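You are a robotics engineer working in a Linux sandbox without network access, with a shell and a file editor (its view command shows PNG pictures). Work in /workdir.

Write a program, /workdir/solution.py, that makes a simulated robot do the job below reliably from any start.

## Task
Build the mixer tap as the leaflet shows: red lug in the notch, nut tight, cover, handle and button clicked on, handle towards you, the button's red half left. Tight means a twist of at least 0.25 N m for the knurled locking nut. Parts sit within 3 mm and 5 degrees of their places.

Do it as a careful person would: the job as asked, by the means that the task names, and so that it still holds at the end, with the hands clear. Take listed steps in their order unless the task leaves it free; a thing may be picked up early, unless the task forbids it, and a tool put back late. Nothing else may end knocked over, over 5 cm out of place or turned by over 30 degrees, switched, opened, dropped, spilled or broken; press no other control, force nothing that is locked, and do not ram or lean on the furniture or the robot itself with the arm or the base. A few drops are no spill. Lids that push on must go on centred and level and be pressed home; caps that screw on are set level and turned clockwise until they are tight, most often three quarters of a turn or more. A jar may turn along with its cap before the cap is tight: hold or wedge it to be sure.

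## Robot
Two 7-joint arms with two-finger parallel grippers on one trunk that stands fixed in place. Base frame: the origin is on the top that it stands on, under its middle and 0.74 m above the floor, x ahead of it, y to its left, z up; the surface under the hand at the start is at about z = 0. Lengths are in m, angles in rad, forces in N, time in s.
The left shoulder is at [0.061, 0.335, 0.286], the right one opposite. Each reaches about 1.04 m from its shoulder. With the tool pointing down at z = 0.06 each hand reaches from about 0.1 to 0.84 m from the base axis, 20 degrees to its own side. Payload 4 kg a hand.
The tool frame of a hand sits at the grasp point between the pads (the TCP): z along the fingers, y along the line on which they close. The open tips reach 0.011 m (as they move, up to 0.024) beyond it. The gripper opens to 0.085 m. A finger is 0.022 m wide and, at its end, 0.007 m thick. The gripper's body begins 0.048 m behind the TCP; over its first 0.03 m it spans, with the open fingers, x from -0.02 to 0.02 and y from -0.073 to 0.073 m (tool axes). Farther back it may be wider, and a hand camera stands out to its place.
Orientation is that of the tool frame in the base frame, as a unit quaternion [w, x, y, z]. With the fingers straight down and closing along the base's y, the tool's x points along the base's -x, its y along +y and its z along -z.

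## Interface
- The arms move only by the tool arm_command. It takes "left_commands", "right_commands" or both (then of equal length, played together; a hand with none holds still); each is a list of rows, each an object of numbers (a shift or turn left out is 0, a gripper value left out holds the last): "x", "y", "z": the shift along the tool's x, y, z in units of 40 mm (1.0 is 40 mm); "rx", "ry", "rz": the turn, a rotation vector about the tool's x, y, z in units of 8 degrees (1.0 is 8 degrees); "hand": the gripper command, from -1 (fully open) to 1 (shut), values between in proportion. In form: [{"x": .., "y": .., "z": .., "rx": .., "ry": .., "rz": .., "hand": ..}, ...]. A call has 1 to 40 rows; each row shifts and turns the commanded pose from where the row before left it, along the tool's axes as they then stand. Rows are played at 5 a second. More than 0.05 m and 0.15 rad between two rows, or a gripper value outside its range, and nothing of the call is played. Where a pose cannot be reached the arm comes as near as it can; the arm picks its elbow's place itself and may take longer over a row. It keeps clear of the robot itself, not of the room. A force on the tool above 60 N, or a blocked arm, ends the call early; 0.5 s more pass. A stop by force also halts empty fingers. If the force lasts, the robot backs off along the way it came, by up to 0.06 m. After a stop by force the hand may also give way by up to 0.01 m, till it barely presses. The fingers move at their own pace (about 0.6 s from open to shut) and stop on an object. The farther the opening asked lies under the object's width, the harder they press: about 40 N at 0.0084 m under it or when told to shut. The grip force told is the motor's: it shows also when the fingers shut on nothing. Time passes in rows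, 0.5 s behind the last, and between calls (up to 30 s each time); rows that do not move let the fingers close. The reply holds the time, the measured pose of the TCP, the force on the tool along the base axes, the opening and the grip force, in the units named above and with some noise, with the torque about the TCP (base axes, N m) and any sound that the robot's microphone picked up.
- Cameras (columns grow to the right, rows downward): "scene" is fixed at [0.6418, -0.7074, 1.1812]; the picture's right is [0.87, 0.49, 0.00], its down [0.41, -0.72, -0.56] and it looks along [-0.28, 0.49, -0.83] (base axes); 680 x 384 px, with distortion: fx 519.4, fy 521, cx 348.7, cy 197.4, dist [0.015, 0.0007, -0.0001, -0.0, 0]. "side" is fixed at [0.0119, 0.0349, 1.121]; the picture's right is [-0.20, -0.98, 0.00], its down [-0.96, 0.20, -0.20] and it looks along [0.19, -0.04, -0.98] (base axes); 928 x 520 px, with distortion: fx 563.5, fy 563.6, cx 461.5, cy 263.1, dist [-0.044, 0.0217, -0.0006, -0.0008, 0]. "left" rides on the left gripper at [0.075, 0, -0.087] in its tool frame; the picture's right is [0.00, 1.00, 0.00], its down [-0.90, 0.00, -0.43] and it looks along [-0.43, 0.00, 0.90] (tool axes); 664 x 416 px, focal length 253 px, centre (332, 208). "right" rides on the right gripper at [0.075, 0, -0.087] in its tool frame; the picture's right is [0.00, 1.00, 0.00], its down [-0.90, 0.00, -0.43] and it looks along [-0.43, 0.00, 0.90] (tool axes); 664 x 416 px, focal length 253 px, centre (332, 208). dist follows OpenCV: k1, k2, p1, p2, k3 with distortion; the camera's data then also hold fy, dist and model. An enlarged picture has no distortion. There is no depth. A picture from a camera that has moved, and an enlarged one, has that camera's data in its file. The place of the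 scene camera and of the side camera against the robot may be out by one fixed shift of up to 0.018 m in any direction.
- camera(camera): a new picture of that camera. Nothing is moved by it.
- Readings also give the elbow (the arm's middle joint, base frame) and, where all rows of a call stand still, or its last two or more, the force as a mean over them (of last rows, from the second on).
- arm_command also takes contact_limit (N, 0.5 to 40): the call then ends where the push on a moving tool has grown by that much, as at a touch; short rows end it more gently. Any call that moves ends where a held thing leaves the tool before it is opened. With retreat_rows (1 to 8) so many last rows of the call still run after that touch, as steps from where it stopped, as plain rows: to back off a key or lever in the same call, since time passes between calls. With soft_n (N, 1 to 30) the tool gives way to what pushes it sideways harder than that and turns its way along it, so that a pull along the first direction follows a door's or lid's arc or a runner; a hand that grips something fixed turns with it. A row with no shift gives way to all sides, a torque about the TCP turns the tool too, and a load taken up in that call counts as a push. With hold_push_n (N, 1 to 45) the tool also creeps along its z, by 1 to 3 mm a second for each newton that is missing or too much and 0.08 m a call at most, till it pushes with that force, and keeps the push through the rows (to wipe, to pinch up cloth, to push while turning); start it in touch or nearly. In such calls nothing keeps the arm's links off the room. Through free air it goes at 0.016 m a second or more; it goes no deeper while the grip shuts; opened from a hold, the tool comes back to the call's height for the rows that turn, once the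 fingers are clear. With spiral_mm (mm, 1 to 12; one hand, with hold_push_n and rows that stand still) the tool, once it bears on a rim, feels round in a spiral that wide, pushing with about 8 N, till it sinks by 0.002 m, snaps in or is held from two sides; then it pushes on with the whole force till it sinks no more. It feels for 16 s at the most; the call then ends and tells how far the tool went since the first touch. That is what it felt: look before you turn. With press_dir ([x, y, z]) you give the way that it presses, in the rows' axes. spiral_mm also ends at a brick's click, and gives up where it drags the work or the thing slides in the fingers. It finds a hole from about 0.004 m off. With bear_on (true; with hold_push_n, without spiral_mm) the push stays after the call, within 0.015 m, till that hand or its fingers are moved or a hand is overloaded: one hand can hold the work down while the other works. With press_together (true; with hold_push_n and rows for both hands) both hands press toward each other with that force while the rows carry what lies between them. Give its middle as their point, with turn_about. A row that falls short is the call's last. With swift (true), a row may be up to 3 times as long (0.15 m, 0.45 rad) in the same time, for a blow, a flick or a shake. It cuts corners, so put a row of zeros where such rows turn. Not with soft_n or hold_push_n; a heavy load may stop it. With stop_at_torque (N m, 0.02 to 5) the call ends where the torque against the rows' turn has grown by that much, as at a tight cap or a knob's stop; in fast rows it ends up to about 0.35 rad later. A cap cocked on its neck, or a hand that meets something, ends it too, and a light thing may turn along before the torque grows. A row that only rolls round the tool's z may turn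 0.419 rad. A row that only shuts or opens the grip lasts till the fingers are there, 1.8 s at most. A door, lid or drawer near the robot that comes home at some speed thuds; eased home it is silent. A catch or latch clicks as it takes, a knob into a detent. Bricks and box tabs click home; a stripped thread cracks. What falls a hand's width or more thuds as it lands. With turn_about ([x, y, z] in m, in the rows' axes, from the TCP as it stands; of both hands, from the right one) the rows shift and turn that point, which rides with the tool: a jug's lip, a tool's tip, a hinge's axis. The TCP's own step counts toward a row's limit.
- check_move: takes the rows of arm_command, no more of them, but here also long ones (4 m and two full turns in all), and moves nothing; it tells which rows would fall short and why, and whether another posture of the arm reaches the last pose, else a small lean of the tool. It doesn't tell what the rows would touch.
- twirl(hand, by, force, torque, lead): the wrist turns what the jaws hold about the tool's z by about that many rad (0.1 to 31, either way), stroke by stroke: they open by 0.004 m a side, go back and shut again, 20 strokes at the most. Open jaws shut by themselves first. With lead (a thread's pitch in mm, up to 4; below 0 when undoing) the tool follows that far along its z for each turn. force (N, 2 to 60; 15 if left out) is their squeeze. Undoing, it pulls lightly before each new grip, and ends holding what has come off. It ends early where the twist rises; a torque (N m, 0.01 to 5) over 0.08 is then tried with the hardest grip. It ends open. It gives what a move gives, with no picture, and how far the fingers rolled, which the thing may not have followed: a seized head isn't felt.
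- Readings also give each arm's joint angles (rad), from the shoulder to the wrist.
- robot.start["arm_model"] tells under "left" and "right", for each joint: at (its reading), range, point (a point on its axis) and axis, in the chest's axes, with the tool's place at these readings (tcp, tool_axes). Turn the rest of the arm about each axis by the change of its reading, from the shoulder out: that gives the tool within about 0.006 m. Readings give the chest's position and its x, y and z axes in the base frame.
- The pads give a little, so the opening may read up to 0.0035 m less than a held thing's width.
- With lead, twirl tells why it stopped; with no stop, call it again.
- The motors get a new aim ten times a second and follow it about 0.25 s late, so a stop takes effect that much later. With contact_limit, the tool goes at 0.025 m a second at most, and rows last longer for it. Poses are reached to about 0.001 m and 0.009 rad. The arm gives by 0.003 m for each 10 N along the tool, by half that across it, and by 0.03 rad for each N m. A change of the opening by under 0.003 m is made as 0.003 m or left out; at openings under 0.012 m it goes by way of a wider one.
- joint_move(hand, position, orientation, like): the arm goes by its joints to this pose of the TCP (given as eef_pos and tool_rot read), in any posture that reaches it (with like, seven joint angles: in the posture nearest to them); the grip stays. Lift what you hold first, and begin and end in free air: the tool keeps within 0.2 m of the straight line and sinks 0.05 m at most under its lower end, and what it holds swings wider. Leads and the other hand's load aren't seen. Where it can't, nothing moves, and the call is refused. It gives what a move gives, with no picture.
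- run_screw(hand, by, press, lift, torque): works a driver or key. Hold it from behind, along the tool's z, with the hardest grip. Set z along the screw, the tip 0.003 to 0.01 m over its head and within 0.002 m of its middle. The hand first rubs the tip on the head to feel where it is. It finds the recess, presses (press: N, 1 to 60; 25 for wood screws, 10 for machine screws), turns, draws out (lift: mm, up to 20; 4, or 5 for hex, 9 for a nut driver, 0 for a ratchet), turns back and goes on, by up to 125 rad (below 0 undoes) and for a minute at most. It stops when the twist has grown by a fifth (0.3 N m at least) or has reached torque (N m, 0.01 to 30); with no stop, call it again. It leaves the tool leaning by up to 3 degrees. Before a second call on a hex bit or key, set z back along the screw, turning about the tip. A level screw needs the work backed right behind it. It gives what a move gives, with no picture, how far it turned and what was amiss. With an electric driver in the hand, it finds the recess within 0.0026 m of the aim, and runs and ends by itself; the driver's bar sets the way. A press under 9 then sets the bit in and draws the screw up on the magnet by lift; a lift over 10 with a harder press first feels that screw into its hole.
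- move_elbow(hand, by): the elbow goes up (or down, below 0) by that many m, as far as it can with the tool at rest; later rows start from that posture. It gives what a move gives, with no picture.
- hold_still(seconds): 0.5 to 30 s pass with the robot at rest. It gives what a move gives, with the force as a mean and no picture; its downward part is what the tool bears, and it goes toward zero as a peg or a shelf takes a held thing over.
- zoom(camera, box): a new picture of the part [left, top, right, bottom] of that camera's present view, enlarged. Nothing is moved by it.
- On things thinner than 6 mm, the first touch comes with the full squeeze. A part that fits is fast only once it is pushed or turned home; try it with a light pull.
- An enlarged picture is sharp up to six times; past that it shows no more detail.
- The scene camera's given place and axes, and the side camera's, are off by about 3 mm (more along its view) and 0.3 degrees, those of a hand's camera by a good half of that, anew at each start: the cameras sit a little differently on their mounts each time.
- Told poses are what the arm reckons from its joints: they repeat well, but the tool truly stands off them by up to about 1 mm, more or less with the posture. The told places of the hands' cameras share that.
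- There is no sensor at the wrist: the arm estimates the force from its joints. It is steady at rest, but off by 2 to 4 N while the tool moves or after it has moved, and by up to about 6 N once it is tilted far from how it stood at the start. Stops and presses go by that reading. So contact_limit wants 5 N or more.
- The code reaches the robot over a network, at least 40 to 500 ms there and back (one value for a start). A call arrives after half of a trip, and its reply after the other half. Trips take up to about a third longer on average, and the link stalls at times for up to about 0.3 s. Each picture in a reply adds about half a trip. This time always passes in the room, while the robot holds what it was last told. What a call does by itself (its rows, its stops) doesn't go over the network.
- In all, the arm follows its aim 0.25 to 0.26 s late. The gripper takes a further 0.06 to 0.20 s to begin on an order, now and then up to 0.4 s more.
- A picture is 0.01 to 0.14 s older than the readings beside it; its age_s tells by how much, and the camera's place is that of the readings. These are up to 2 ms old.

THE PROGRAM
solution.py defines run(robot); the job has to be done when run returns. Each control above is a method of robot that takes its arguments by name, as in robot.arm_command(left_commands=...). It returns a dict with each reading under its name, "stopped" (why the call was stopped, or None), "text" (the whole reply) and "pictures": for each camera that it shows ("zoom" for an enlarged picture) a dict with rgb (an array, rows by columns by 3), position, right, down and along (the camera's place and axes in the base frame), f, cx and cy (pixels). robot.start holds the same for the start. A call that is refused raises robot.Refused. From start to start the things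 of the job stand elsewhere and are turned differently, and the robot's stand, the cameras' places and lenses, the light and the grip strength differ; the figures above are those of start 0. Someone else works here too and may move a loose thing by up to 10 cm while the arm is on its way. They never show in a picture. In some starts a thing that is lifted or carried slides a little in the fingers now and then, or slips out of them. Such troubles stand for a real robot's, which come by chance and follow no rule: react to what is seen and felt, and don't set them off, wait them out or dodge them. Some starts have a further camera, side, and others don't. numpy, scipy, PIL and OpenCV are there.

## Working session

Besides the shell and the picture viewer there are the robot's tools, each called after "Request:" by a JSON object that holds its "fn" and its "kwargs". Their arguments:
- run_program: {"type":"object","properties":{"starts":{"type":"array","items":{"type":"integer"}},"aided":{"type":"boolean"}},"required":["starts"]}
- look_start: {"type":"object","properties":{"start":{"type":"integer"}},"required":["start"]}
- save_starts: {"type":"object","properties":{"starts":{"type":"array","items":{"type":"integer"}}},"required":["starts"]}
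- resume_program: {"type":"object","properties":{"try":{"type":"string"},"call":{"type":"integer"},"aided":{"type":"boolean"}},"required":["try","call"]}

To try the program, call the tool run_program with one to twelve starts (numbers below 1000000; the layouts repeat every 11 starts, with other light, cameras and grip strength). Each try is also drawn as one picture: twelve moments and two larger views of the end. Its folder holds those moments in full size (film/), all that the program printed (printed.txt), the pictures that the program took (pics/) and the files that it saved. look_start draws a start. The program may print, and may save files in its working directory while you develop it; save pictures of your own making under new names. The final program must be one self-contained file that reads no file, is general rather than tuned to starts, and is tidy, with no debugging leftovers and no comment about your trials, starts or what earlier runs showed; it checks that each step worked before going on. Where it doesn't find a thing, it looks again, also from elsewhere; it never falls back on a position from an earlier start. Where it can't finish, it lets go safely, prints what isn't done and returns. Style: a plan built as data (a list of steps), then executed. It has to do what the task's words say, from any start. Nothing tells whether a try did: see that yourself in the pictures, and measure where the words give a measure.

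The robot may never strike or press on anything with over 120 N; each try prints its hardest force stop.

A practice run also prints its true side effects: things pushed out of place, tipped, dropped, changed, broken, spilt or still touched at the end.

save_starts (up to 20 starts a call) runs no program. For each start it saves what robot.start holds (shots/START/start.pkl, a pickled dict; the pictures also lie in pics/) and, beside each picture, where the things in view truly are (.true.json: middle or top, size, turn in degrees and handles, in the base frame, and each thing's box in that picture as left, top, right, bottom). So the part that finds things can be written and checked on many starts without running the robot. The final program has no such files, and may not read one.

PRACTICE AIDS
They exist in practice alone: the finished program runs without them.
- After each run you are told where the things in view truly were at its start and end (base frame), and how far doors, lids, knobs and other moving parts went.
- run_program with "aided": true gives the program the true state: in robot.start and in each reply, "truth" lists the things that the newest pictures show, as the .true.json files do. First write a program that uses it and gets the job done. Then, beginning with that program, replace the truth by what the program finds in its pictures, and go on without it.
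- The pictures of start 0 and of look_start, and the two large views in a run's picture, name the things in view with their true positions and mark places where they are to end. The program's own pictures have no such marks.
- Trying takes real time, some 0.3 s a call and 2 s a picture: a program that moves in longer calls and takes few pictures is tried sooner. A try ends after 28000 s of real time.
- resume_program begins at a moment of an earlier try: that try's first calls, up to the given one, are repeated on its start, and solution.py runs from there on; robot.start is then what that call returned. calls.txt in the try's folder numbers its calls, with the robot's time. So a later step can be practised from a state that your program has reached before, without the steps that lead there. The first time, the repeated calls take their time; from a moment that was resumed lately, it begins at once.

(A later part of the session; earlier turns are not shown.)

```bash
cd /workdir; cat runs/007_start0/printed.txt; ls runs/007_start0
```

```text
goto right xyz [ 295.27 -100.    227.96] head 180.0 z [0. 0.] ok True err [ 0.1  0.3 -0.1] 0.11 like [ 0.77  0.15 -0.    1.98 -0.    1.02  2.37] got [ 0.68  0.15 -0.1   1.97  0.02  1.02  2.35] dt 2.5
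   xyz [255.66 -99.65   2.43] head -0.0 z [-0.  0.] 0.6955512781161058
goto right xyz [257.58 -95.53 155.18] head -120.0 z [-12.1 -21. ] ok True err [0.  0.2 0.2] 0.21 like [ 1.23  0.55  0.45  1.81 -0.13  1.26 -2.82] got [ 1.25  0.55  0.48  1.82 -0.13  1.26 -2.81] dt 16.3
   xyz [255.15 -98.79   2.3 ] head 0.0 z [-0. -0.] 0.6801695813727889
goto right xyz [230.52 -57.61 178.72] head -60.0 z [0. 0.] ok True err [ 0.1 -0.3  0.2] 0.19 like [ 1.01  0.21 -0.    2.09 -0.    0.84 -2.06] got [ 1.03  0.21  0.03  2.09 -0.01  0.84 -2.05] dt 3.5
   xyz [ 254.68 -100.61    2.16] head -0.0 z [ 0. -0.] 0.7195938570249873
goto right xyz [ 275.39 -100.    183.65] head -0.0 z [0. 0.] ok True err [ 0.  -0.4 -0.4] 0.23 like [ 0.82  0.19 -0.    2.1  -0.    0.86 -0.82] got [ 0.78  0.19 -0.03  2.1   0.    0.86 -0.82] dt 4.9
   xyz [ 255.22 -101.04    2.01] head 0.0 z [ 0. -0.] 0.7523975495692714
calib right [  -0.8506   -0.9865    1.8117    0.3748    0.3652    0.7908  255.4086 -100.2713  118.2061] [ 0.2 -0.4  0.5 -0.2  0.6  0.9  0.1 -0.3 -0.4 -0.1  0.1 -1.  -0.4 -0.5  0.9  0.1  0.1  0.3  0.2]
goto right xyz [ 300. -450.  350.] head 180.0 z [0. 0.] ok True err [ 0.4 -0.4 -0.3] 0.36 like [-0.46 -0.1  -0.    1.82 -0.    1.43 -2.68] got [-0.45 -0.1   0.02  1.82 -0.    1.43 -2.67] dt 6.3
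goto left xyz [250. -50. 300.] head 180.0 z [0. 0.] ok True err [ 0.2 -0.4 -0.1] 0.11 like [1.11 0.29 0.   1.54 0.   1.32 2.03] got [ 1.12  0.29  0.02  1.53 -0.    1.32  2.04] dt 14.4
goto left xyz [ 214.73 -100.    227.96] head 0.0 z [0. 0.] ok True err [0.4 0.4 0.2] 0.16 like [ 1.23  0.42  0.    1.59  0.    1.14 -1.23] got [ 1.23  0.42  0.01  1.59 -0.01  1.14 -1.21] dt 10.3
   xyz [ 251.17 -103.94   -6.15] head 0.0 z [0. 0.] 0.41984733333832114
goto left xyz [ 252.42 -104.47  155.18] head 60.0 z [12.1 21. ] ok True err [-0.3  0.6  0. ] 0.3 like [ 1.34  0.76  0.    1.33  0.3   1.39 -2.49] got [ 1.36  0.76  0.04  1.33  0.27  1.39 -2.47] dt 5.0
   xyz [ 256.72 -104.87   -0.34] head 0.0 z [0. 0.] 0.7386810026072186
goto left xyz [ 279.48 -142.39  178.72] head 120.0 z [0. 0.] ok True err [-0.2 -0.  -0. ] 0.25 like [ 0.87  0.64 -0.45  1.43  0.29  1.13  2.82] got [ 0.85  0.67 -0.5   1.42  0.33  1.14  2.8 ] dt 16.5
   xyz [ 258.62 -101.57    0.62] head 0.0 z [-0.  0.] 0.7693423375832029
goto left xyz [ 234.61 -100.    183.65] head 180.0 z [0. 0.] ok True err [-0.1 -0.2  0.6] 0.0 like [1.18 0.48 0.   1.64 0.   1.02 1.96] got [ 1.21  0.48  0.04  1.64 -0.02  1.02  1.98] dt 3.8
   xyz [256.59 -97.78   0.4 ] head 0.0 z [-0. -0.] 0.784682991723301
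calib left [  -3.5405    0.3036   -1.3439   13.1758    0.9664    2.8036  254.4051 -101.2297  117.3809] [ -0.8   1.6 -15.6   0.5  -1.6   4.3   0.8  -0.1   7.4  -0.5   0.1   3.7  -1.8   0.2  -0.7   4.4   0.3   0.9  -0.6]
goto left xyz [300. 277. 250.] head 77.0 z [0. 0.] ok True err [0.  0.2 0. ] 0.07 like [ 0.22 -0.08  0.    2.13  0.    1.09 -1.56] got [ 0.22 -0.08  0.    2.13  0.    1.09 -1.55] dt 11.1
goto left xyz [300. 277. 134.] head 77.0 z [0. 0.] ok True err [-0.5  0.6 -0.2] 0.18 like [ 0.22  0.16  0.    2.38  0.    0.61 -1.56] got [ 0.21  0.16  0.    2.38  0.    0.61 -1.55] dt 2.3
gasket table xyz [299.56 275.98  14.39] head -0.0 z [-0. -0.] 0.8486720425343207
z 134.1 F [-0.4 -1.7 -0.3] T [ 0.24 -0.18  0.01] w 72.4 ff 0.1 t 102.1
None z 30.3 F [-1.6 -1.2  1.7] T [ 0.19 -0.28  0.18] w 72.4 ff 0.0 t 108.2
z 30.7 F [ 0.6 -1.4  0.2] T [0.25 0.03 0.16] w 72.4 ff 0.2 t 111.9
closed z 30.6 F [ 0.6 -1.2  0.2] T [0.21 0.09 0.15] w 52.8 ff 0.5 t 113.0  | 
None z 90.2 F [-0.8 -0.5 -1.9] T [ 0.08 -0.13  0.06] w 52.8 ff 1.3 t 114.1
gasket in hand lift expected xyz [299.26 275.48  73.99] head -0.5 z [-0. -0.] seen xyz [298.42 273.48  68.69] head -0.5 z [0.8 0.6] 0.7221025522280571
goto left xyz [254.49 -98.65 240.93] head 90.0 z [0.7 0.8] ok True err [-0.1 -0.7  0.3] 0.16 like [ 1.16  0.44  0.    1.5   0.02  1.2  -2.73] got [ 1.15  0.44 -0.    1.5   0.02  1.2  -2.73] dt 4.2
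gasket in hand hover expected xyz [ 254.49 -101.4   134.45] head 12.9 z [0.1 0. ] seen xyz [ 254.17 -100.69  126.37] head 12.9 z [0.3 1.4] 0.1457161009753025
z 152.4 F [-0.2 -1.6 -0.3] T [ 0.29 -0.03  0.16] w 52.4 ff 0.0 t 127.0
None z 137.4 F [-0.4  0.2 -0.4] T [-0.02 -0.06  0.28] w 52.4 ff 0.1 t 129.3
None z 88.7 F [-1.2  0.2  1.8] T [ 0.06 -0.23  0.11] w 52.4 ff 0.1 t 132.0  | 
gasket in hand low expected xyz [ 254.22 -101.13   59.03] head 12.4 z [ 0. -0.] seen xyz [254.71 -99.52  58.29] head 12.4 z [0.8 0.7] 0.1249272497402726
z 89.2 F [-1.1  0.3  1.9] T [ 0.05 -0.22  0.11] w 68.5 ff 0.0 t 134.1  | 
 | 
done xyz [ 255.53 -101.42   22.5 ] head 0.0 z [-0.5  0.7] 0.22717113811953396
goto left xyz [454. 182. 250.] head 180.0 z [0. 0.] ok True err [ 0.2  0.1 -0.2] 0.26 like [0.36 0.32 0.   1.66 0.   1.16 2.78] got [ 0.31  0.32 -0.06  1.66  0.02  1.16  2.77] dt 16.7
goto left xyz [454. 182. 120.] head 180.0 z [0. 0.] ok True err [-0.5 -0.3 -0.1] 0.26 like [0.36 0.5  0.   1.87 0.   0.77 2.78] got [ 0.3   0.5  -0.08  1.87  0.05  0.77  2.74] dt 2.1
plinth table xyz [453.28 180.81   0.08] head 0.0 z [ 0. -0.] 0.9424975592236281
z 120.3 F [-0.4 -2.5  0. ] T [ 0.37 -0.1   0.18] w 74.3 ff 0.1 t 157.7
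None z 21.6 F [ 0.2 -2.4  1.6] T [0.22 0.02 0.09] w 74.3 ff 0.1 t 160.8
z 22.4 F [ 0.5 -3.6 -1.1] T [0.41 0.08 0.08] w 74.3 ff 0.1 t 164.5
closed z 22.3 F [ 1.3 -0.8 -0.1] T [0.06 0.21 0.12] w 56.8 ff 18.9 t 166.0  | 
None z 82.4 F [-0.3 -1.8 -0.5] T [ 0.12 -0.1   0.13] w 55.6 ff 15.9 t 167.3
plinth in hand lift expected xyz [453.6  180.56  60.18] head 0.1 z [ 0.5 -0.1] seen xyz [457.65 181.6   62.01] head 0.1 z [0.5 1.2] 0.12593823649371627
goto left xyz [253.07 -96.6  239.7 ] head 90.0 z [ 1.4 -0.4] ok True err [ 0.  -0.2 -0.2] 0.23 like [ 1.16  0.42  0.    1.54  0.02  1.16 -2.74] got [ 1.18  0.42  0.04  1.54  0.    1.16 -2.72] dt 16.6
plinth in hand hover expected xyz [ 254.51 -101.19  134.4 ] head -89.7 z [-0.2  0.2] seen xyz [248.74 -94.05 136.41] head -89.7 z [0.7 0.4] 0.1607209277854118
z 141.5 F [-0.6 -1.7 -0.3] T [ 0.23 -0.09  0.18] w 54.5 ff 0.0 t 191.7
None z 126.2 F [-2.3 -1.9 -0.3] T [ 0.36 -0.36  0.21] w 54.5 ff 0.1 t 194.0
None z 78.2 F [ 0.3 -0.4  0.1] T [ 0.06 -0.04  0.1 ] w 54.5 ff 0.1 t 196.7  | 
plinth in hand low expected xyz [ 254.17 -100.77   59.89] head -89.7 z [0.3 0.2] seen xyz [ 254.3  -104.83   56.76] head -89.7 z [0.5 0.8] 0.15642142129478145
z 78.1 F [ 1.1 -0.6 -0.1] T [0.1  0.09 0.1 ] w 70.4 ff 0.1 t 198.7  | 
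 | 
done xyz [255.78 -99.1   28.92] head 0.0 z [-1.4  1.5] 0.18119795063447372
goto left xyz [281. 193. 250.] head 77.0 z [0. 0.] ok True err [-0.4  0.3 -0.4] 0.42 like [ 0.55 -0.04  0.    2.1   0.    1.09 -1.9 ] got [ 0.69 -0.05  0.13  2.11  0.    1.08 -1.91] dt 3.3
goto left xyz [281. 193. 134.] head 77.0 z [0. 0.] ok True err [-0.7  0.2 -0.8] 0.37 like [ 0.55  0.18  0.    2.34  0.    0.62 -1.9 ] got [ 0.59  0.18  0.04  2.34 -0.    0.62 -1.89] dt 2.3
slide table xyz [280.79 192.06  14.45] head -0.0 z [-0. -0.] 0.8699571870665618
z 133.7 F [-0.6 -1.8  0.3] T [ 0.25 -0.2   0.2 ] w 67.2 ff 0.1 t 209.3
None z 31.7 F [-0.3 -1.3  1.9] T [ 0.24 -0.17  0.18] w 67.2 ff 0.1 t 215.4
z 31.6 F [-0.6 -1.4  0.7] T [ 0.26 -0.14  0.17] w 67.2 ff 0.1 t 219.1
closed z 30.8 F [ 0.  -1.3  0.3] T [ 0.2  -0.02  0.16] w 50.0 ff 19.3 t 220.4  | 
None z 90.8 F [-0.6 -0.5 -1.4] T [ 0.11 -0.05  0.09] w 50.0 ff 18.9 t 221.6
slide in hand lift expected xyz [281.11 192.54  74.45] head -0.2 z [-0.1  0.1] seen xyz [280.47 191.77  75.89] head -0.2 z [-2.  -0.5] 0.7909163714565848
goto left xyz [ 255.35 -100.24  234.26] head 90.0 z [-1.6 -0.6] ok True err [ 0.1  0.3 -0.2] 0.35 like [ 1.12  0.45  0.    1.52 -0.03  1.18 -2.68] got [ 1.12  0.45  0.01  1.52 -0.04  1.18 -2.67] dt 3.2
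slide in hand hover expected xyz [ 254.61 -101.34  134.63] head 13.2 z [0.2 0.2] seen xyz [ 254.44 -101.73  137.98] head 13.2 z [ 0.7 -0.2] 0.7668889169707997
z 134.6 F [-0.7 -2.4 -2.5] T [ 0.31 -0.19  0.16] w 50.0 ff 18.6 t 235.1
None z 119.0 F [-0.5 -1.3 -1.5] T [0.16 0.02 0.17] w 50.0 ff 19.1 t 237.4
stopped in row 10 (left hand): the force on the tool changed by as much as was asked; the commanded pose now lies on the row's line, as far along as the tool got z 78.2 F [ 0.3 -2.8  1.4] T [0.34 0.09 0.04] w 50.0 ff 18.8 t 240.3  | stopped in row 10 (left hand): the force on the tool changed by as much as was asked; the commanded pose now lies on the row's line, as far along as the tool got
slide in hand low expected xyz [ 254.   -100.9    66.67] head 13.2 z [-0.1  0.2] seen xyz [ 254.08 -101.06   67.06] head 13.2 z [-0.1 -0.1] 0.4889570624624762
z 78.8 F [ 1.3 -1.7  2. ] T [0.24 0.14 0.04] w 64.4 ff 0.1 t 242.2  | 
 | 
done xyz [255.59 -99.47  31.38] head -0.0 z [ 0.1 -0.3] 0.9079633182395064
cal_left0.png
cal_left1.png
cal_left2.png
cal_left3.png
cal_right0.png
cal_right1.png
cal_right2.png
cal_right3.png
calls.txt
film
film.png
gasket_done.png
gasket_hover.png
gasket_lift.png
gasket_low.png
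gasket_scene.png
gasket_table.png
pics
plinth_done.png
plinth_hover.png
plinth_lift.png
plinth_low.png
plinth_scene.png
plinth_table.png
printed.txt
slide_done.png
slide_hover.png
slide_lift.png
slide_low.png
slide_scene.png
slide_table.png
solution.py
```

```bash
cd /workdir; cat src/10_head.py src/20_vision.py
```

```text
"""Builds the mixer tap of the leaflet with two arms and their hand cameras.

Poses are 4x4 matrices in the base frame. A part's own frame has its origin in the middle of its
underside, z along its axis and x towards its mark: the lug, the spout's nose, the lever, the red half.
"""
from dataclasses import dataclass, field
from functools import cached_property
from itertools import product

import cv2
import numpy as np
from scipy.optimize import least_squares
from scipy.spatial.transform import Rotation

MM = 1e-3
DEG = np.pi / 180
UP = np.array([0.0, 0.0, 1.0])


class Setback(Exception):
    """A move or a check failed; the step may be tried again."""


# ---------------------------------------------------------------- geometry

def frame(position=(0, 0, 0), rotation=np.eye(3)):
    pose = np.eye(4)
    pose[:3, :3], pose[:3, 3] = rotation, position
    return pose


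def twist(six):
    """The pose for a shift (first three values) and a rotation vector (last three)."""
    return frame(six[:3], Rotation.from_rotvec(six[3:]).as_matrix())


def spin(axis, angle):
    """Rotation matrices about axis 0, 1 or 2, for one angle or an array of them."""
    angle = np.asarray(angle, float)
    i, j = (axis + 1) % 3, (axis + 2) % 3
    matrix = np.zeros(angle.shape + (3, 3))
    matrix[..., axis, axis] = 1
    matrix[..., i, i] = matrix[..., j, j] = np.cos(angle)
    matrix[..., j, i], matrix[..., i, j] = np.sin(angle), -np.sin(angle)
    return matrix


def turned(angle, axis=2):
    return frame(rotation=spin(axis, angle))


def raised(pose, height):
    return frame(UP * height) @ pose


def carried(pose, points):
    return np.asarray(points) @ np.swapaxes(pose[..., :3, :3], -1, -2) + pose[..., None, :3, 3]


def unit(vectors):
    return vectors / np.maximum(np.linalg.norm(vectors, axis=-1, keepdims=True), 1e-12)


def wrapped(angle, period=2 * np.pi):
    return (angle + period / 2) % period - period / 2


def heading(pose):
    return np.arctan2(pose[1, 0], pose[0, 0])


def tilt(pose):
    return np.arccos(np.clip(pose[2, 2], -1, 1))


def apart(a, b):
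    """Distance and angle between two poses."""
    return np.linalg.norm(a[:3, 3] - b[:3, 3]), Rotation.from_matrix(a[:3, :3].T @ b[:3, :3]).magnitude()


def circle(radius, height=0.0, count=72):
    angles = np.linspace(0, 2 * np.pi, count, endpoint=False)
    return np.column_stack([radius * np.cos(angles), radius * np.sin(angles), np.full(count, height)])


def hand_down(position, yaw, pitch=0.0, roll=0.0):
    """The tool pointing down, its camera on the side given by yaw; pitch leans the wrist away from that side."""
    return frame(position, spin(2, yaw) @ np.diag([1.0, -1.0, -1.0]) @ spin(1, pitch) @ spin(0, roll))


# ---------------------------------------------------------------- pictures and edge fitting

ALL, NEAR, FAR = 0, 1, -1


@dataclass(frozen=True)
class Outline:
    """The edges that a thing shows from above, in its own frame and in mm."""
    circles: tuple = ()     # radius, height, the side (seen from the camera) on which it shows
    walls: tuple = ()       # radius, lower and upper height of a cylinder's silhouette
    lines: tuple = ()       # pairs of end points

    def seen_from(self, eye):
        """Points on the edges and their tangents, for a camera at eye."""
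        points, tangents = [], []
        for radius, height, side in self.circles:
            ring = circle(radius * MM, height * MM, int(np.clip(3.5 * radius, 24, 84)))
            ring = ring[side * (unit(ring[:, :2]) @ unit(eye[:2])) >= 0.2 * abs(side)]
            points.append(ring)
            tangents.append(unit(np.cross(UP, ring)))
        lines = [np.array(line) * MM for line in self.lines]
        for radius, low, high in self.walls:
            distance = np.linalg.norm(eye[:2])
            for sign in (-1, 1) if distance > 2 * radius * MM else ():
                angle = np.arctan2(eye[1], eye[0]) + sign * np.arccos(radius * MM / distance)
                x, y = radius * np.cos(angle), radius * np.sin(angle)
                lines.append(np.array([[x, y, low], [x, y, high]]) * MM)
        for start, end in lines:
            count = int(np.clip(np.linalg.norm(end - start) / MM, 4, 30))
            points.append(np.linspace(start, end, count))
            tangents.append(np.tile(unit(end - start), (count, 1)))
        return np.vstack(points), np.vstack(tangents)


class View:
    """An undistorted picture and the pose of the camera that took it."""

    def __init__(self, rgb, pose, f, centre):
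        self.rgb, self.pose, self.f, self.centre = rgb, pose, f, np.array(centre, float)
        self.eye, self.size = pose[:3, 3], np.array(rgb.shape[1::-1])

    @classmethod
    def of(cls, picture, mount=np.zeros(6)):
        axes = Rotation.from_matrix(np.column_stack([picture[key] for key in ("right", "down", "along")]))
        pose = frame(picture["position"], axes.as_matrix()) @ twist(mount)
        return cls(picture["rgb"], pose, picture["f"], (picture["cx"], picture["cy"]))

    def project(self, points):
        local = (np.asarray(points) - self.eye) @ self.pose[:3, :3]
        return self.centre + self.f * local[..., :2] / np.maximum(local[..., 2:], 1e-3)

    def ray(self, pixels):
        flat = (np.asarray(pixels, float) - self.centre) / self.f
        return np.concatenate([flat, np.ones(flat.shape[:-1] + (1,))], axis=-1) @ self.pose[:3, :3].T

    def on_level(self, pixels, height):
        rays = self.ray(pixels)
        return self.eye + rays * (height - self.eye[2]) / rays[..., 2:]

    def holds(self, pixels, margin=2):
        return np.all((pixels >= margin) & (pixels < self.size - margin), axis=-1)

    def sample(self, image, pixels):
        flat = np.asarray(pixels, np.float32).reshape(-1, np.shape(pixels)[-2], 2)
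        values = cv2.remap(image, flat, None, cv2.INTER_LINEAR)
        return values.reshape(np.shape(pixels)[:-1] + image.shape[2:])

    def colours(self, points):
        return self.sample(self.smooth, self.project(points))

    @cached_property
    def smooth(self):
        return cv2.GaussianBlur(self.rgb.astype(np.float32), (0, 0), 1.0)

    @cached_property
    def slopes(self):
        """The colour gradients along the columns and rows, in units of the picture's grain."""
        level = np.sqrt(self.smooth + 8)
        across, down = cv2.Sobel(level, cv2.CV_32F, 1, 0), cv2.Sobel(level, cv2.CV_32F, 0, 1)
        size = np.sqrt((across ** 2 + down ** 2).sum(-1))
        grain = max(np.percentile(size[size > 0], 35), 0.1)
        return across / grain, down / grain

    @cached_property
    def directions(self):
        """Cosine and sine of twice the edge direction, fading to zero where there is no edge."""
        across, down = self.slopes
        xx, yy, xy = (across ** 2).sum(-1), (down ** 2).sum(-1), (across * down).sum(-1)
        return np.dstack([xx - yy, 2 * xy]) / (xx + yy + 16)[..., None]

    def trace(self, outline, pose, blockers=()):
        """The outline's unhidden points in the base frame, their pixels and the normals there."""
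        points, tangents = outline.seen_from(np.linalg.solve(pose, np.append(self.eye, 1))[:3])
        points = carried(pose, points)
        pixels = self.project(points)
        along = unit(self.project(points + tangents @ pose[:3, :3].T * 1e-4) - pixels)
        shown = self.holds(pixels)
        for blocker in blockers:
            hull = cv2.convexHull(self.project(blocker).astype(np.float32))
            shown &= np.array([cv2.pointPolygonTest(hull, tuple(pixel), False) < 0 for pixel in pixels.tolist()])
        return points[shown], pixels[shown], along[shown, ::-1] * [1, -1]

    def nearest_edges(self, pixels, normals, span):
        """For each pixel, the offset along its normal to the likeliest edge, and the trust in it (0 to 1)."""
        steps = np.arange(-span - 0.5, span + 1, 0.5)
        probes = pixels[:, None] + steps[:, None] * normals[:, None]
        across, down = (self.sample(slope, probes) for slope in self.slopes)
        nx, ny = normals[:, None, :1], normals[:, None, 1:]
        strength = np.linalg.norm(across * nx + down * ny, axis=-1)
        sideways = np.linalg.norm(down * nx - across * ny, axis=-1)
        before, middle, after = strength[:, :-2], strength[:, 1:-1], strength[:, 2:]
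        trust = (middle >= before) * (middle > after) * middle ** 2 / (middle ** 2 + 4 * sideways[:, 1:-1] ** 2 + 9)
        best = np.arange(len(pixels)), np.argmax(trust * np.exp(-0.5 * (steps[1:-1] / span) ** 2), axis=1)
        bend = np.minimum(before[best] - 2 * middle[best] + after[best], -1e-6)
        return steps[1:-1][best[1]] + np.clip(0.25 * (before[best] - after[best]) / bend, -0.5, 0.5), trust[best]


def scan(view, outline, guesses, reach, level=True, blockers=()):
    """The guess, shifted by up to reach across the line of sight (or on its level), that best meets the edges."""
    distance = np.linalg.norm(guesses[0][:3, 3] - view.eye)
    span = int(np.ceil(reach * view.f / distance))
    padded = cv2.copyMakeBorder(cv2.GaussianBlur(view.directions, (0, 0), 0.8), *[span + 1] * 4, cv2.BORDER_CONSTANT)
    windows = np.lib.stride_tricks.sliding_window_view(padded[1:, 1:], (2 * span + 1,) * 2, axis=(0, 1))
    best = (-np.inf, guesses[0])
    for guess in guesses:
        points, pixels, normals = view.trace(outline, guess, blockers)
        if len(points) < 10:
            continue
        doubled = np.column_stack([normals[:, 0] ** 2 - normals[:, 1] ** 2, 2 * normals[:, 0] * normals[:, 1]])
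        score = np.zeros(windows.shape[3:], np.float32)
        for (column, row), (cosine, sine) in zip(np.round(pixels).astype(int), doubled.tolist()):
            score += cosine * windows[row, column, 0] + sine * windows[row, column, 1]
        _, top, _, where = cv2.minMaxLoc(score / len(points))
        if top > best[0]:
            middle = points.mean(0)
            pixel = view.project(middle) + np.array(where) - span
            moved = (view.on_level(pixel, middle[2]) if level
                     else view.eye + view.ray(pixel) * ((middle - view.eye) @ view.pose[:3, 2]))
            best = (top, frame(moved - middle) @ guess)
    return best[1]


def refine(views, outline, pose, doubt, blockers=()):
    """Fits the pose to the edges; doubt holds the spread of its shift and turn about the base axes.

    Returns the pose and the share of the outline that lies on an edge.
    """
    stiffness, change = np.diag(1 / np.asarray(doubt, float) ** 2), np.zeros(6)
    for span in (4, 4, 3, 3, 2, 2, 2, 1.5):
        traces = [view.trace(outline, pose, blockers) for view in views]
        if min(len(points) for points, _, _ in traces) < 10:
            return pose, 0.0
        pivot, rows, offsets, trusts = traces[0][0].mean(0), [], [], []
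        for view, (points, pixels, normals) in zip(views, traces):
            offset, trust = view.nearest_edges(pixels, normals, span)
            pull = np.stack([((view.project(points + step) - pixels) * normals).sum(-1) / 1e-5
                             for step in np.eye(3) * 1e-5], axis=-1)
            rows.append(np.hstack([pull, np.cross(points - pivot, pull)]))
            offsets.append(offset)
            trusts.append(trust)
        rows, offsets, trusts = np.vstack(rows), np.hstack(offsets), np.hstack(trusts)
        weighted = rows.T * (trusts / (1 + (3 * offsets / span) ** 2))
        step = np.linalg.solve(weighted @ rows + stiffness, weighted @ offsets - stiffness @ change)
        change += step
        pose = frame(pivot) @ twist(step) @ frame(-pivot) @ pose
    return pose, float(np.mean(trusts * (np.abs(offsets) < 1.2)))
```

```bash
cd /workdir; cat src/40_arm.py dev/dbg.py dev/xlib.py dev/x1.py
```

```text
# ---------------------------------------------------------------- arms

CAMERA = frame((0.075, 0, -0.087), np.column_stack([(0, 1, 0), (-0.903, 0, -0.4297), (-0.4297, 0, 0.903)]))
CAMERA_F, CAMERA_SIZE = 252.7, np.array([664, 416])
FULL_OPENING = 0.085
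SWIVELS = np.array([0.0, 0.45, -0.45, 0.9, -0.9])


def tip_reach(opening):
    """How far the finger tips stand beyond the TCP; they swing forward as they close."""
    return np.sqrt(0.0575 ** 2 - (opening / 2 - 0.0055) ** 2) - 0.033


class Arm:
    """One arm: its kinematics, its moves and its camera."""

    def __init__(self, robot, name, readings):
        self.robot, self.name, self.readings = robot, name, readings
        self.aim, self.mount = self.pose, np.zeros(6)
        model = robot.start["arm_model"][name]
        points, axes = np.array(model["point"] + [model["tcp"]]), unit(np.array(model["axis"]))
        for joint, angle in enumerate(model["at"]):
            undo = Rotation.from_rotvec(-angle * axes[joint])
            points[joint + 1:] = undo.apply(points[joint + 1:] - points[joint]) + points[joint]
            axes[joint + 1:] = axes[joint + 1:] @ undo.as_matrix().T
        self.signs, self.range = np.round(axes.sum(1)), np.array(model["range"])
        self.shoulder = np.append(points[0, :2], points[1, 2]) + readings["chest position"]
        self.lengths = np.diff(points[[1, 3, 5, 7], 2])

    def reading(self, name):
        return np.array(self.readings[f"{self.name}_{name}"], float)

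    @property
    def pose(self):
        return frame(self.reading("eef_pos"), Rotation.from_quat(np.roll(self.reading("tool_rot"), -1)).as_matrix())

    @property
    def opening(self):
        return float(self.reading("gripper_width"))

    def chain(self, joints):
        """Elbow, wrist and tool pose for joint angles."""
        angles, rotation, place, places = joints * self.signs, np.eye(3), self.shoulder, []
        for link, length in enumerate(self.lengths):
            rotation = rotation @ spin(2, angles[..., 2 * link]) @ spin(1, angles[..., 2 * link + 1])
            place = place + length * rotation[..., 2]
            places.append(place)
        tool = np.zeros(place.shape[:-1] + (4, 4))
        tool[..., :3, :3], tool[..., :3, 3], tool[..., 3, 3] = rotation @ spin(2, angles[..., 6] + np.pi), place, 1
        return places[0], places[1], tool

    def solve(self, poses, swivel):
        """Joint angles for poses at a swivel of the upper arm, and how far they stay from the joints' ends."""
        upper, fore, hand = self.lengths
        x, y, z = np.moveaxis(poses[..., :3, 3] - hand * poses[..., :3, 2] - self.shoulder, -1, 0)
        bend = np.arccos(np.clip((x * x + y * y + z * z - upper ** 2 - fore ** 2) / (2 * upper * fore), -1, 1))
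        out, along = fore * np.sin(bend), upper + fore * np.cos(bend)
        square = x * x + y * y - (out * np.sin(swivel)) ** 2
        ahead = np.sqrt(np.maximum(square, 0))
        pan = wrapped(np.arctan2(y, x) - np.arctan2(out * np.sin(swivel), ahead))
        lift = np.arctan2(ahead, z) - np.arctan2(out * np.cos(swivel), along)
        forearm = spin(2, pan) @ spin(1, lift) @ spin(2, swivel) @ spin(1, bend)
        rest = np.swapaxes(forearm, -1, -2) @ poses[..., :3, :3] @ spin(2, np.pi)
        side = np.where(rest[..., 0, 2] < 0, -1, 1)
        joints = self.signs * np.stack(np.broadcast_arrays(
            pan, lift, swivel, bend, np.arctan2(side * rest[..., 1, 2], side * rest[..., 0, 2]),
            side * np.arccos(np.clip(rest[..., 2, 2], -1, 1)),
            np.arctan2(side * rest[..., 2, 1], -side * rest[..., 2, 0])), axis=-1)
        slack = np.minimum(joints - self.range[:, 0], self.range[:, 1] - joints).min(-1)
        return joints, np.where(square > 0, np.minimum(slack, bend - 0.25), -1)

    def call(self, control, **arguments):
        reply = getattr(self.robot, control)(**arguments)
        self.readings.update(reply)
        return reply

    def rows(self, goal, step, angle_step=0.14):
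        """Rows of arm_command that lead from the present aim straight to the goal."""
        distance, angle = apart(self.aim, goal)
        count = max(1, int(np.ceil(max(distance / step, angle / angle_step))))
        turn = Rotation.from_matrix(self.aim[:3, :3].T @ goal[:3, :3]).as_rotvec() / count
        shift = self.aim[:3, :3].T @ (goal[:3, 3] - self.aim[:3, 3]) / count
        return [dict(zip(("x", "y", "z", "rx", "ry", "rz"),
                         np.append(Rotation.from_rotvec(-row * turn).apply(shift) / 0.04, turn / (8 * DEG)).tolist()))
                for row in range(count)]

    def play(self, rows, **options):
        return self.call("arm_command", **{f"{self.name}_commands": rows}, **options)

    def line(self, goal, step=0.035, **options):
        """Moves straight to the goal; returns why the move stopped early, or None."""
        step = max(step, apart(self.aim, goal)[0] / 39.5)
        stopped = self.play(self.rows(goal, step), **options)["stopped"]
        distance, angle = apart(self.pose, goal)
        short = not options and (distance > 4 * MM or angle > 2 * DEG)
        self.aim = self.pose if stopped or short else goal
        return stopped or ("the arm fell short" if short else None)

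    def can_reach(self, goal):
        return "every row is in reach" in self.robot.check_move(**{f"{self.name}_commands": self.rows(goal, 4, 7)})

    def settle(self, goal):
        """Goes to the goal and takes out the error that the readings show."""
        self.line(goal)
        for _ in range(3):
            distance, angle = apart(self.pose, goal)
            if distance < 0.35 * MM and angle < 0.35 * DEG:
                break
            self.line(goal @ np.linalg.inv(self.pose) @ self.aim)

    def swing(self, goal, joints):
        """Goes to the goal by the joints; tells whether the robot took the order."""
        quaternion = np.roll(Rotation.from_matrix(goal[:3, :3]).as_quat(), 1)
        try:
            stopped = self.call("joint_move", hand=self.name, position=goal[:3, 3].tolist(),
                                orientation=quaternion.tolist(), like=np.asarray(joints).tolist())["stopped"]
        except self.robot.Refused:
            return False
        self.aim = self.pose if stopped else goal
        return True

    def set_opening(self, opening):
        self.play([{"hand": float(np.clip(1 - 2 * opening / FULL_OPENING, -1, 1))}])

    def picture(self):
        return View.of(self.robot.camera(camera=self.name)["pictures"][self.name], self.mount)

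    def zoom(self, point, radius):
        """An enlarged picture of the ball of this radius around the point."""
        local = np.linalg.solve(self.pose @ CAMERA, np.append(point, 1))[:3]
        middle = CAMERA_SIZE / 2 + CAMERA_F * local[:2] / local[2]
        half = CAMERA_SIZE / 2 * np.clip(CAMERA_F * radius * np.linalg.norm(local) / local[2] ** 2 / 208, 1 / 6, 1)
        middle = np.clip(middle, half, CAMERA_SIZE - half)
        box = np.round(np.append(middle - half, middle + half)).astype(int).tolist()
        return View.of(self.robot.zoom(camera=self.name, box=box)["pictures"]["zoom"], self.mount)



# ---- development helpers
import pickle, time, sys
np.set_printoptions(precision=4, suppress=True, linewidth=200)
def show(view, items, name=None, scale=1):
    im = cv2.resize(view.rgb[..., ::-1].copy(), None, fx=scale, fy=scale, interpolation=cv2.INTER_CUBIC)
    for outline, pose, *bl in items:
        for u in (view.trace(outline, pose, *bl)[1] + .5) * scale - .5:
            cv2.circle(im, tuple(np.round(u * 16).astype(int)), 14, (255, 0, 255), -1, cv2.LINE_AA, 4)
    if name: cv2.imwrite(name + '.png', im)
    return im
def ps(T):
    return f"xyz {np.round(T[:3,3]*1000,2)} head {heading(T)/DEG:.1f} z {np.round(T[:3,2]/DEG,1)[:2]}"
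def load_view(path, mount=np.zeros(6)):
    import json
    p = json.load(open(path[:-4] + '.json')); p['rgb'] = cv2.imread(path)[..., ::-1].copy()
    return View.of(p, mount)

BODY = Outline(circles=((19.45,118,ALL),(18.1,118,ALL),(17.1,117,ALL),(20.45,116.4,ALL),(20.6,106,NEAR)))
SH = dict(
 gasket=Outline(circles=((28,4,ALL),(22.3,4,ALL),(21.05,2.8,ALL),(28,0,NEAR))),
 slide=Outline(circles=((26,4.5,ALL),(22.3,4.5,ALL),(21.05,3.3,ALL),(26,0,NEAR))),
 plinth=Outline(circles=((26,13,ALL),(21.1,13,ALL),(29,10.1,ALL))),
 nut=Outline(circles=((23.8,15,ALL),(13,15,ALL),(24.8,14,ALL))),
 dome=Outline(circles=((26.5,20.5,ALL),(13.4,24.5,ALL))),
 spout=Outline(circles=((26,50,ALL),(21.1,50,ALL))),
 cart=Outline(circles=((12,55,ALL),(16.5,40,NEAR),(12.2,40,NEAR)),walls=((16.5,3,39),(12.1,41,54))),
 handle=Outline(circles=((2.9,34,ALL),(3.9,33,ALL),(19.5,26,FAR))),
 button=Outline(circles=((8.25,11.3,ALL),(10,9.3,ALL))),
)
def goto(a,T,sw=None):
    best=max(((min(a.solve(T,s)[1],0.3)-0.2*abs(s),s) for s in (SWIVELS if sw is None else [sw])))
    q,sl=a.solve(T,best[1]);t0=a.readings['time_s']
    ok=a.swing(T,q)
    print('goto',a.name,ps(T),'ok',ok,'err',np.round((a.pose[:3,3]-T[:3,3])*1000,1),round(apart(a.pose,T)[1]/DEG,2),'like',q.round(2),'got',a.reading('joint angles').round(2),'dt',round(a.readings['time_s']-t0,1))
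    return ok
def viewpose(P,yaw,pitch,dist,ang):
    T=hand_down((0,0,0),yaw,pitch);d=T[:3,:3]@[-np.sin(ang),0,np.cos(ang)]
    T[:3,3]=np.array(P)-d*dist-T[:3,:3]@CAMERA[:3,3];return T
def fit(v,sh,T,reach=0.006,depth=6,doubt=(.005,.005,.005,1e-5,1e-5,1e-6),blockers=(),name=None):
    c=carried(T,[[0,0,sh.circles[0][1]*MM]])[0]
    P=scan(v,sh,[frame(unit(c-v.eye)*d*MM)@T for d in np.arange(-depth,depth+.1,1.5)],reach,level=False,blockers=blockers)
    P,q=refine([v],sh,P,doubt,blockers)
    if name: show(v,[(sh,P,blockers)],name)
    return P,q
def calibrate(a,guess,yaw0):
    obs=[]
    for i,(dy,pitch,dist,ang) in enumerate(((0,0,.2,10),(60,25,.15,35),(120,0,.15,10),(180,0,.18,32))):
        goto(a,viewpose(guess+[0,0,.118],yaw0+dy*DEG,pitch*DEG,dist,ang*DEG))
        v=a.zoom(guess+[0,0,.118],0.03)
        P,q=fit(v,BODY,frame(guess),name=f'cal_{a.name}{i}');print('  ',ps(P),q)
        obs.append((v.pose,np.linalg.solve(v.pose,P@[0,0,.118,1])))
    def res(x):
        o=[]
        for C,p in obs:
            e=(C@twist(x[:6])@p)[:3]-x[6:]
            o.append(e/0.0003)
        return np.r_[np.hstack(o),x[:3]/0.002,x[3:6]/0.003,(x[8]-0.118)/0.001]
    r=least_squares(res,np.r_[np.zeros(6),guess[:2],0.118],x_scale=1e-3);print('calib',a.name,r.x*1000,r.fun.round(1))
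    a.mount=r.x[:6];return r.x[6:]-[0,0,.118]
def F(a): return f"z {a.pose[2,3]*1000:.1f} F {a.reading('force')} T {a.reading('wrist_torque')} w {a.opening*1000:.1f} ff {a.reading('finger_force')} t {a.readings['time_s']}"
def extra(r): return r['text'].split('time_s')[0].strip()+' | '+' '.join(l for l in r['text'].split('\n') if not l.startswith(('left_','right_','time_s','chest','left joints','right joints')))
def pick(a,name,guess,yaw,width,tipz,squeeze=0.004,off=0.0):
    T=hand_down(guess[:3,3]+[0,0,0.12],yaw)
    goto(a,frame([T[0,3],T[1,3],0.25],T[:3,:3]));goto(a,T)
    v=a.zoom(guess[:3,3]+[0,0,SH[name].circles[0][1]*MM],0.036)
    P,q=fit(v,SH[name],guess,name=name+'_table',doubt=(.005,.005,.005,1e-5,1e-5,1e-6) if name!='spout' else (.005,.005,.005,.05,.05,1e-6));print(name,'table',ps(P),q)
    a.set_opening(min(width+0.016,0.085));print(F(a))
    G=hand_down((P@[off,0,tipz+tip_reach(width),1])[:3],yaw)
    a.settle(raised(G,0.03));print(a.line(G,contact_limit=10),F(a));a.settle(G);print(F(a))
    a.set_opening(max(width-squeeze,0));print('closed',F(a),extra(a.readings))
    H=np.linalg.inv(a.pose)@P
    print(a.line(raised(G,0.06)),F(a))
    return inhand(a,name,H,'lift')
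def inhand(a,name,H,tag):
    T=a.pose@H
    v=a.zoom((T@[0,0,SH[name].circles[0][1]*MM,1])[:3],0.036)
    P,q=fit(v,SH[name],T,doubt=(.005,.005,.005,.05,.05,1e-6),name=f'{name}_{tag}')
    print(name,'in hand',tag,'expected',ps(T),'seen',ps(P),q)
    return np.linalg.inv(a.pose)@P
def scenezoom(robot,P,name,cam='scene',half=40):
    p=robot.start['pictures'][cam] if 'pictures' in robot.start and cam in robot.start['pictures'] else robot.camera(camera=cam)['pictures'][cam]
    u=View.of(p).project(np.array(P))
    z=robot.zoom(camera=cam,box=[int(u[0]-half*1.6),int(u[1]-half),int(u[0]+half*1.6),int(u[1]+half)])['pictures']['zoom']
    cv2.imwrite(name+'.png',z['rgb'][...,::-1])
def run(robot):
    rd=dict(robot.start);L=Arm(robot,'left',rd);R=Arm(robot,'right',rd)
    g=np.array([0.255,-0.1,0])
    axR=calibrate(R,g,180*DEG)
    R.line(raised(R.aim,0.1));goto(R,hand_down([0.3,-0.45,0.35],180*DEG))
    goto(L,hand_down([0.25,-0.05,0.3],180*DEG))
    axL=calibrate(L,g,0*DEG)
    L.line(raised(L.aim,0.1))
    for name,p,w,h,tipz,seat,yaw in (('gasket',[0.3,0.277,0.014],0.056,0.004,-0.004,0.030,77),('plinth',[0.454,0.182,0],0.058,0.013,0.002,0.034,180),('slide',[0.281,0.193,0.014],0.052,0.0045,-0.004,0.047,77)):
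        H=pick(L,name,frame(p),yaw*DEG,w,tipz)
        L.line(raised(L.aim,0.15))
        def tool(z,yaw=90*DEG):
            Hh=np.linalg.inv(H);T=frame(axL+[0,0,z])@Hh
            return frame(axL+[0,0,z])@turned(yaw-heading(T))@Hh
        goto(L,tool(0.22));L.settle(tool(0.135));H=inhand(L,name,H,'hover');L.settle(tool(0.124));print(F(L))
        print(L.line(tool(0.108),step=0.002,contact_limit=8),F(L))
        print(L.line(tool(0.06),step=0.005,contact_limit=8),F(L),extra(rd))
        inhand(L,name,H,'low');scenezoom(robot,axL+[0,0,.08],name+'_scene')
        L.set_opening(w+0.012);print(F(L),extra(rd))
        L.line(raised(L.aim,0.12));print(extra(rd))
        v=L.zoom(axL+[0,0,seat],0.04)
        bl=[np.vstack([circle(0.0205,seat+h),circle(0.0205,0.118)])+axL]
        P,q=fit(v,SH[name],frame(axL+[0,0,seat]),blockers=bl,name=name+'_done',doubt=(.002,.002,.005,.05,.05,1e-6));print('done',ps(P),q)
        L.line(raised(L.aim,0.05))
```

```bash
cd /workdir; cat dev/mont.py; R=runs/007_start0; python3 dev/mont.py my/m.png 3 $R/gasket_table.png $R/gasket_lift.png $R/gasket_hover.png $R/plinth_table.png $R/plinth_lift.png $R/plinth_hover.png $R/slide_lift.png $R/slide_low.png $R/slide_scene.png
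```

```text
import sys,cv2,numpy as np
def mont(files,out,cols=3,size=None,label=True):
    ims=[]
    for f in files:
        im=cv2.imread(f) if isinstance(f,str) else f
        if im is None: continue
        if size: im=cv2.resize(im,size,interpolation=cv2.INTER_AREA)
        im=im.copy()
        if label and isinstance(f,str): cv2.putText(im,'/'.join(f.split('/')[-2:])[-40:],(4,16),0,0.5,(0,255,255),1)
        ims.append(im)
    h=max(i.shape[0] for i in ims);w=max(i.shape[1] for i in ims)
    ims=[cv2.copyMakeBorder(i,0,h-i.shape[0],0,w-i.shape[1],cv2.BORDER_CONSTANT) for i in ims]
    while len(ims)%cols: ims.append(np.zeros_like(ims[0]))
    cv2.imwrite(out,np.vstack([np.hstack(ims[i:i+cols]) for i in range(0,len(ims),cols)]))
if __name__=='__main__':
    a=sys.argv[1:];out=a.pop(0);cols=int(a.pop(0));size=None
    if 'x' in a[0] and a[0][0].isdigit() and not a[0].endswith('png'): size=tuple(map(int,a.pop(0).split('x')))
    mont(a,out,cols,size)
```

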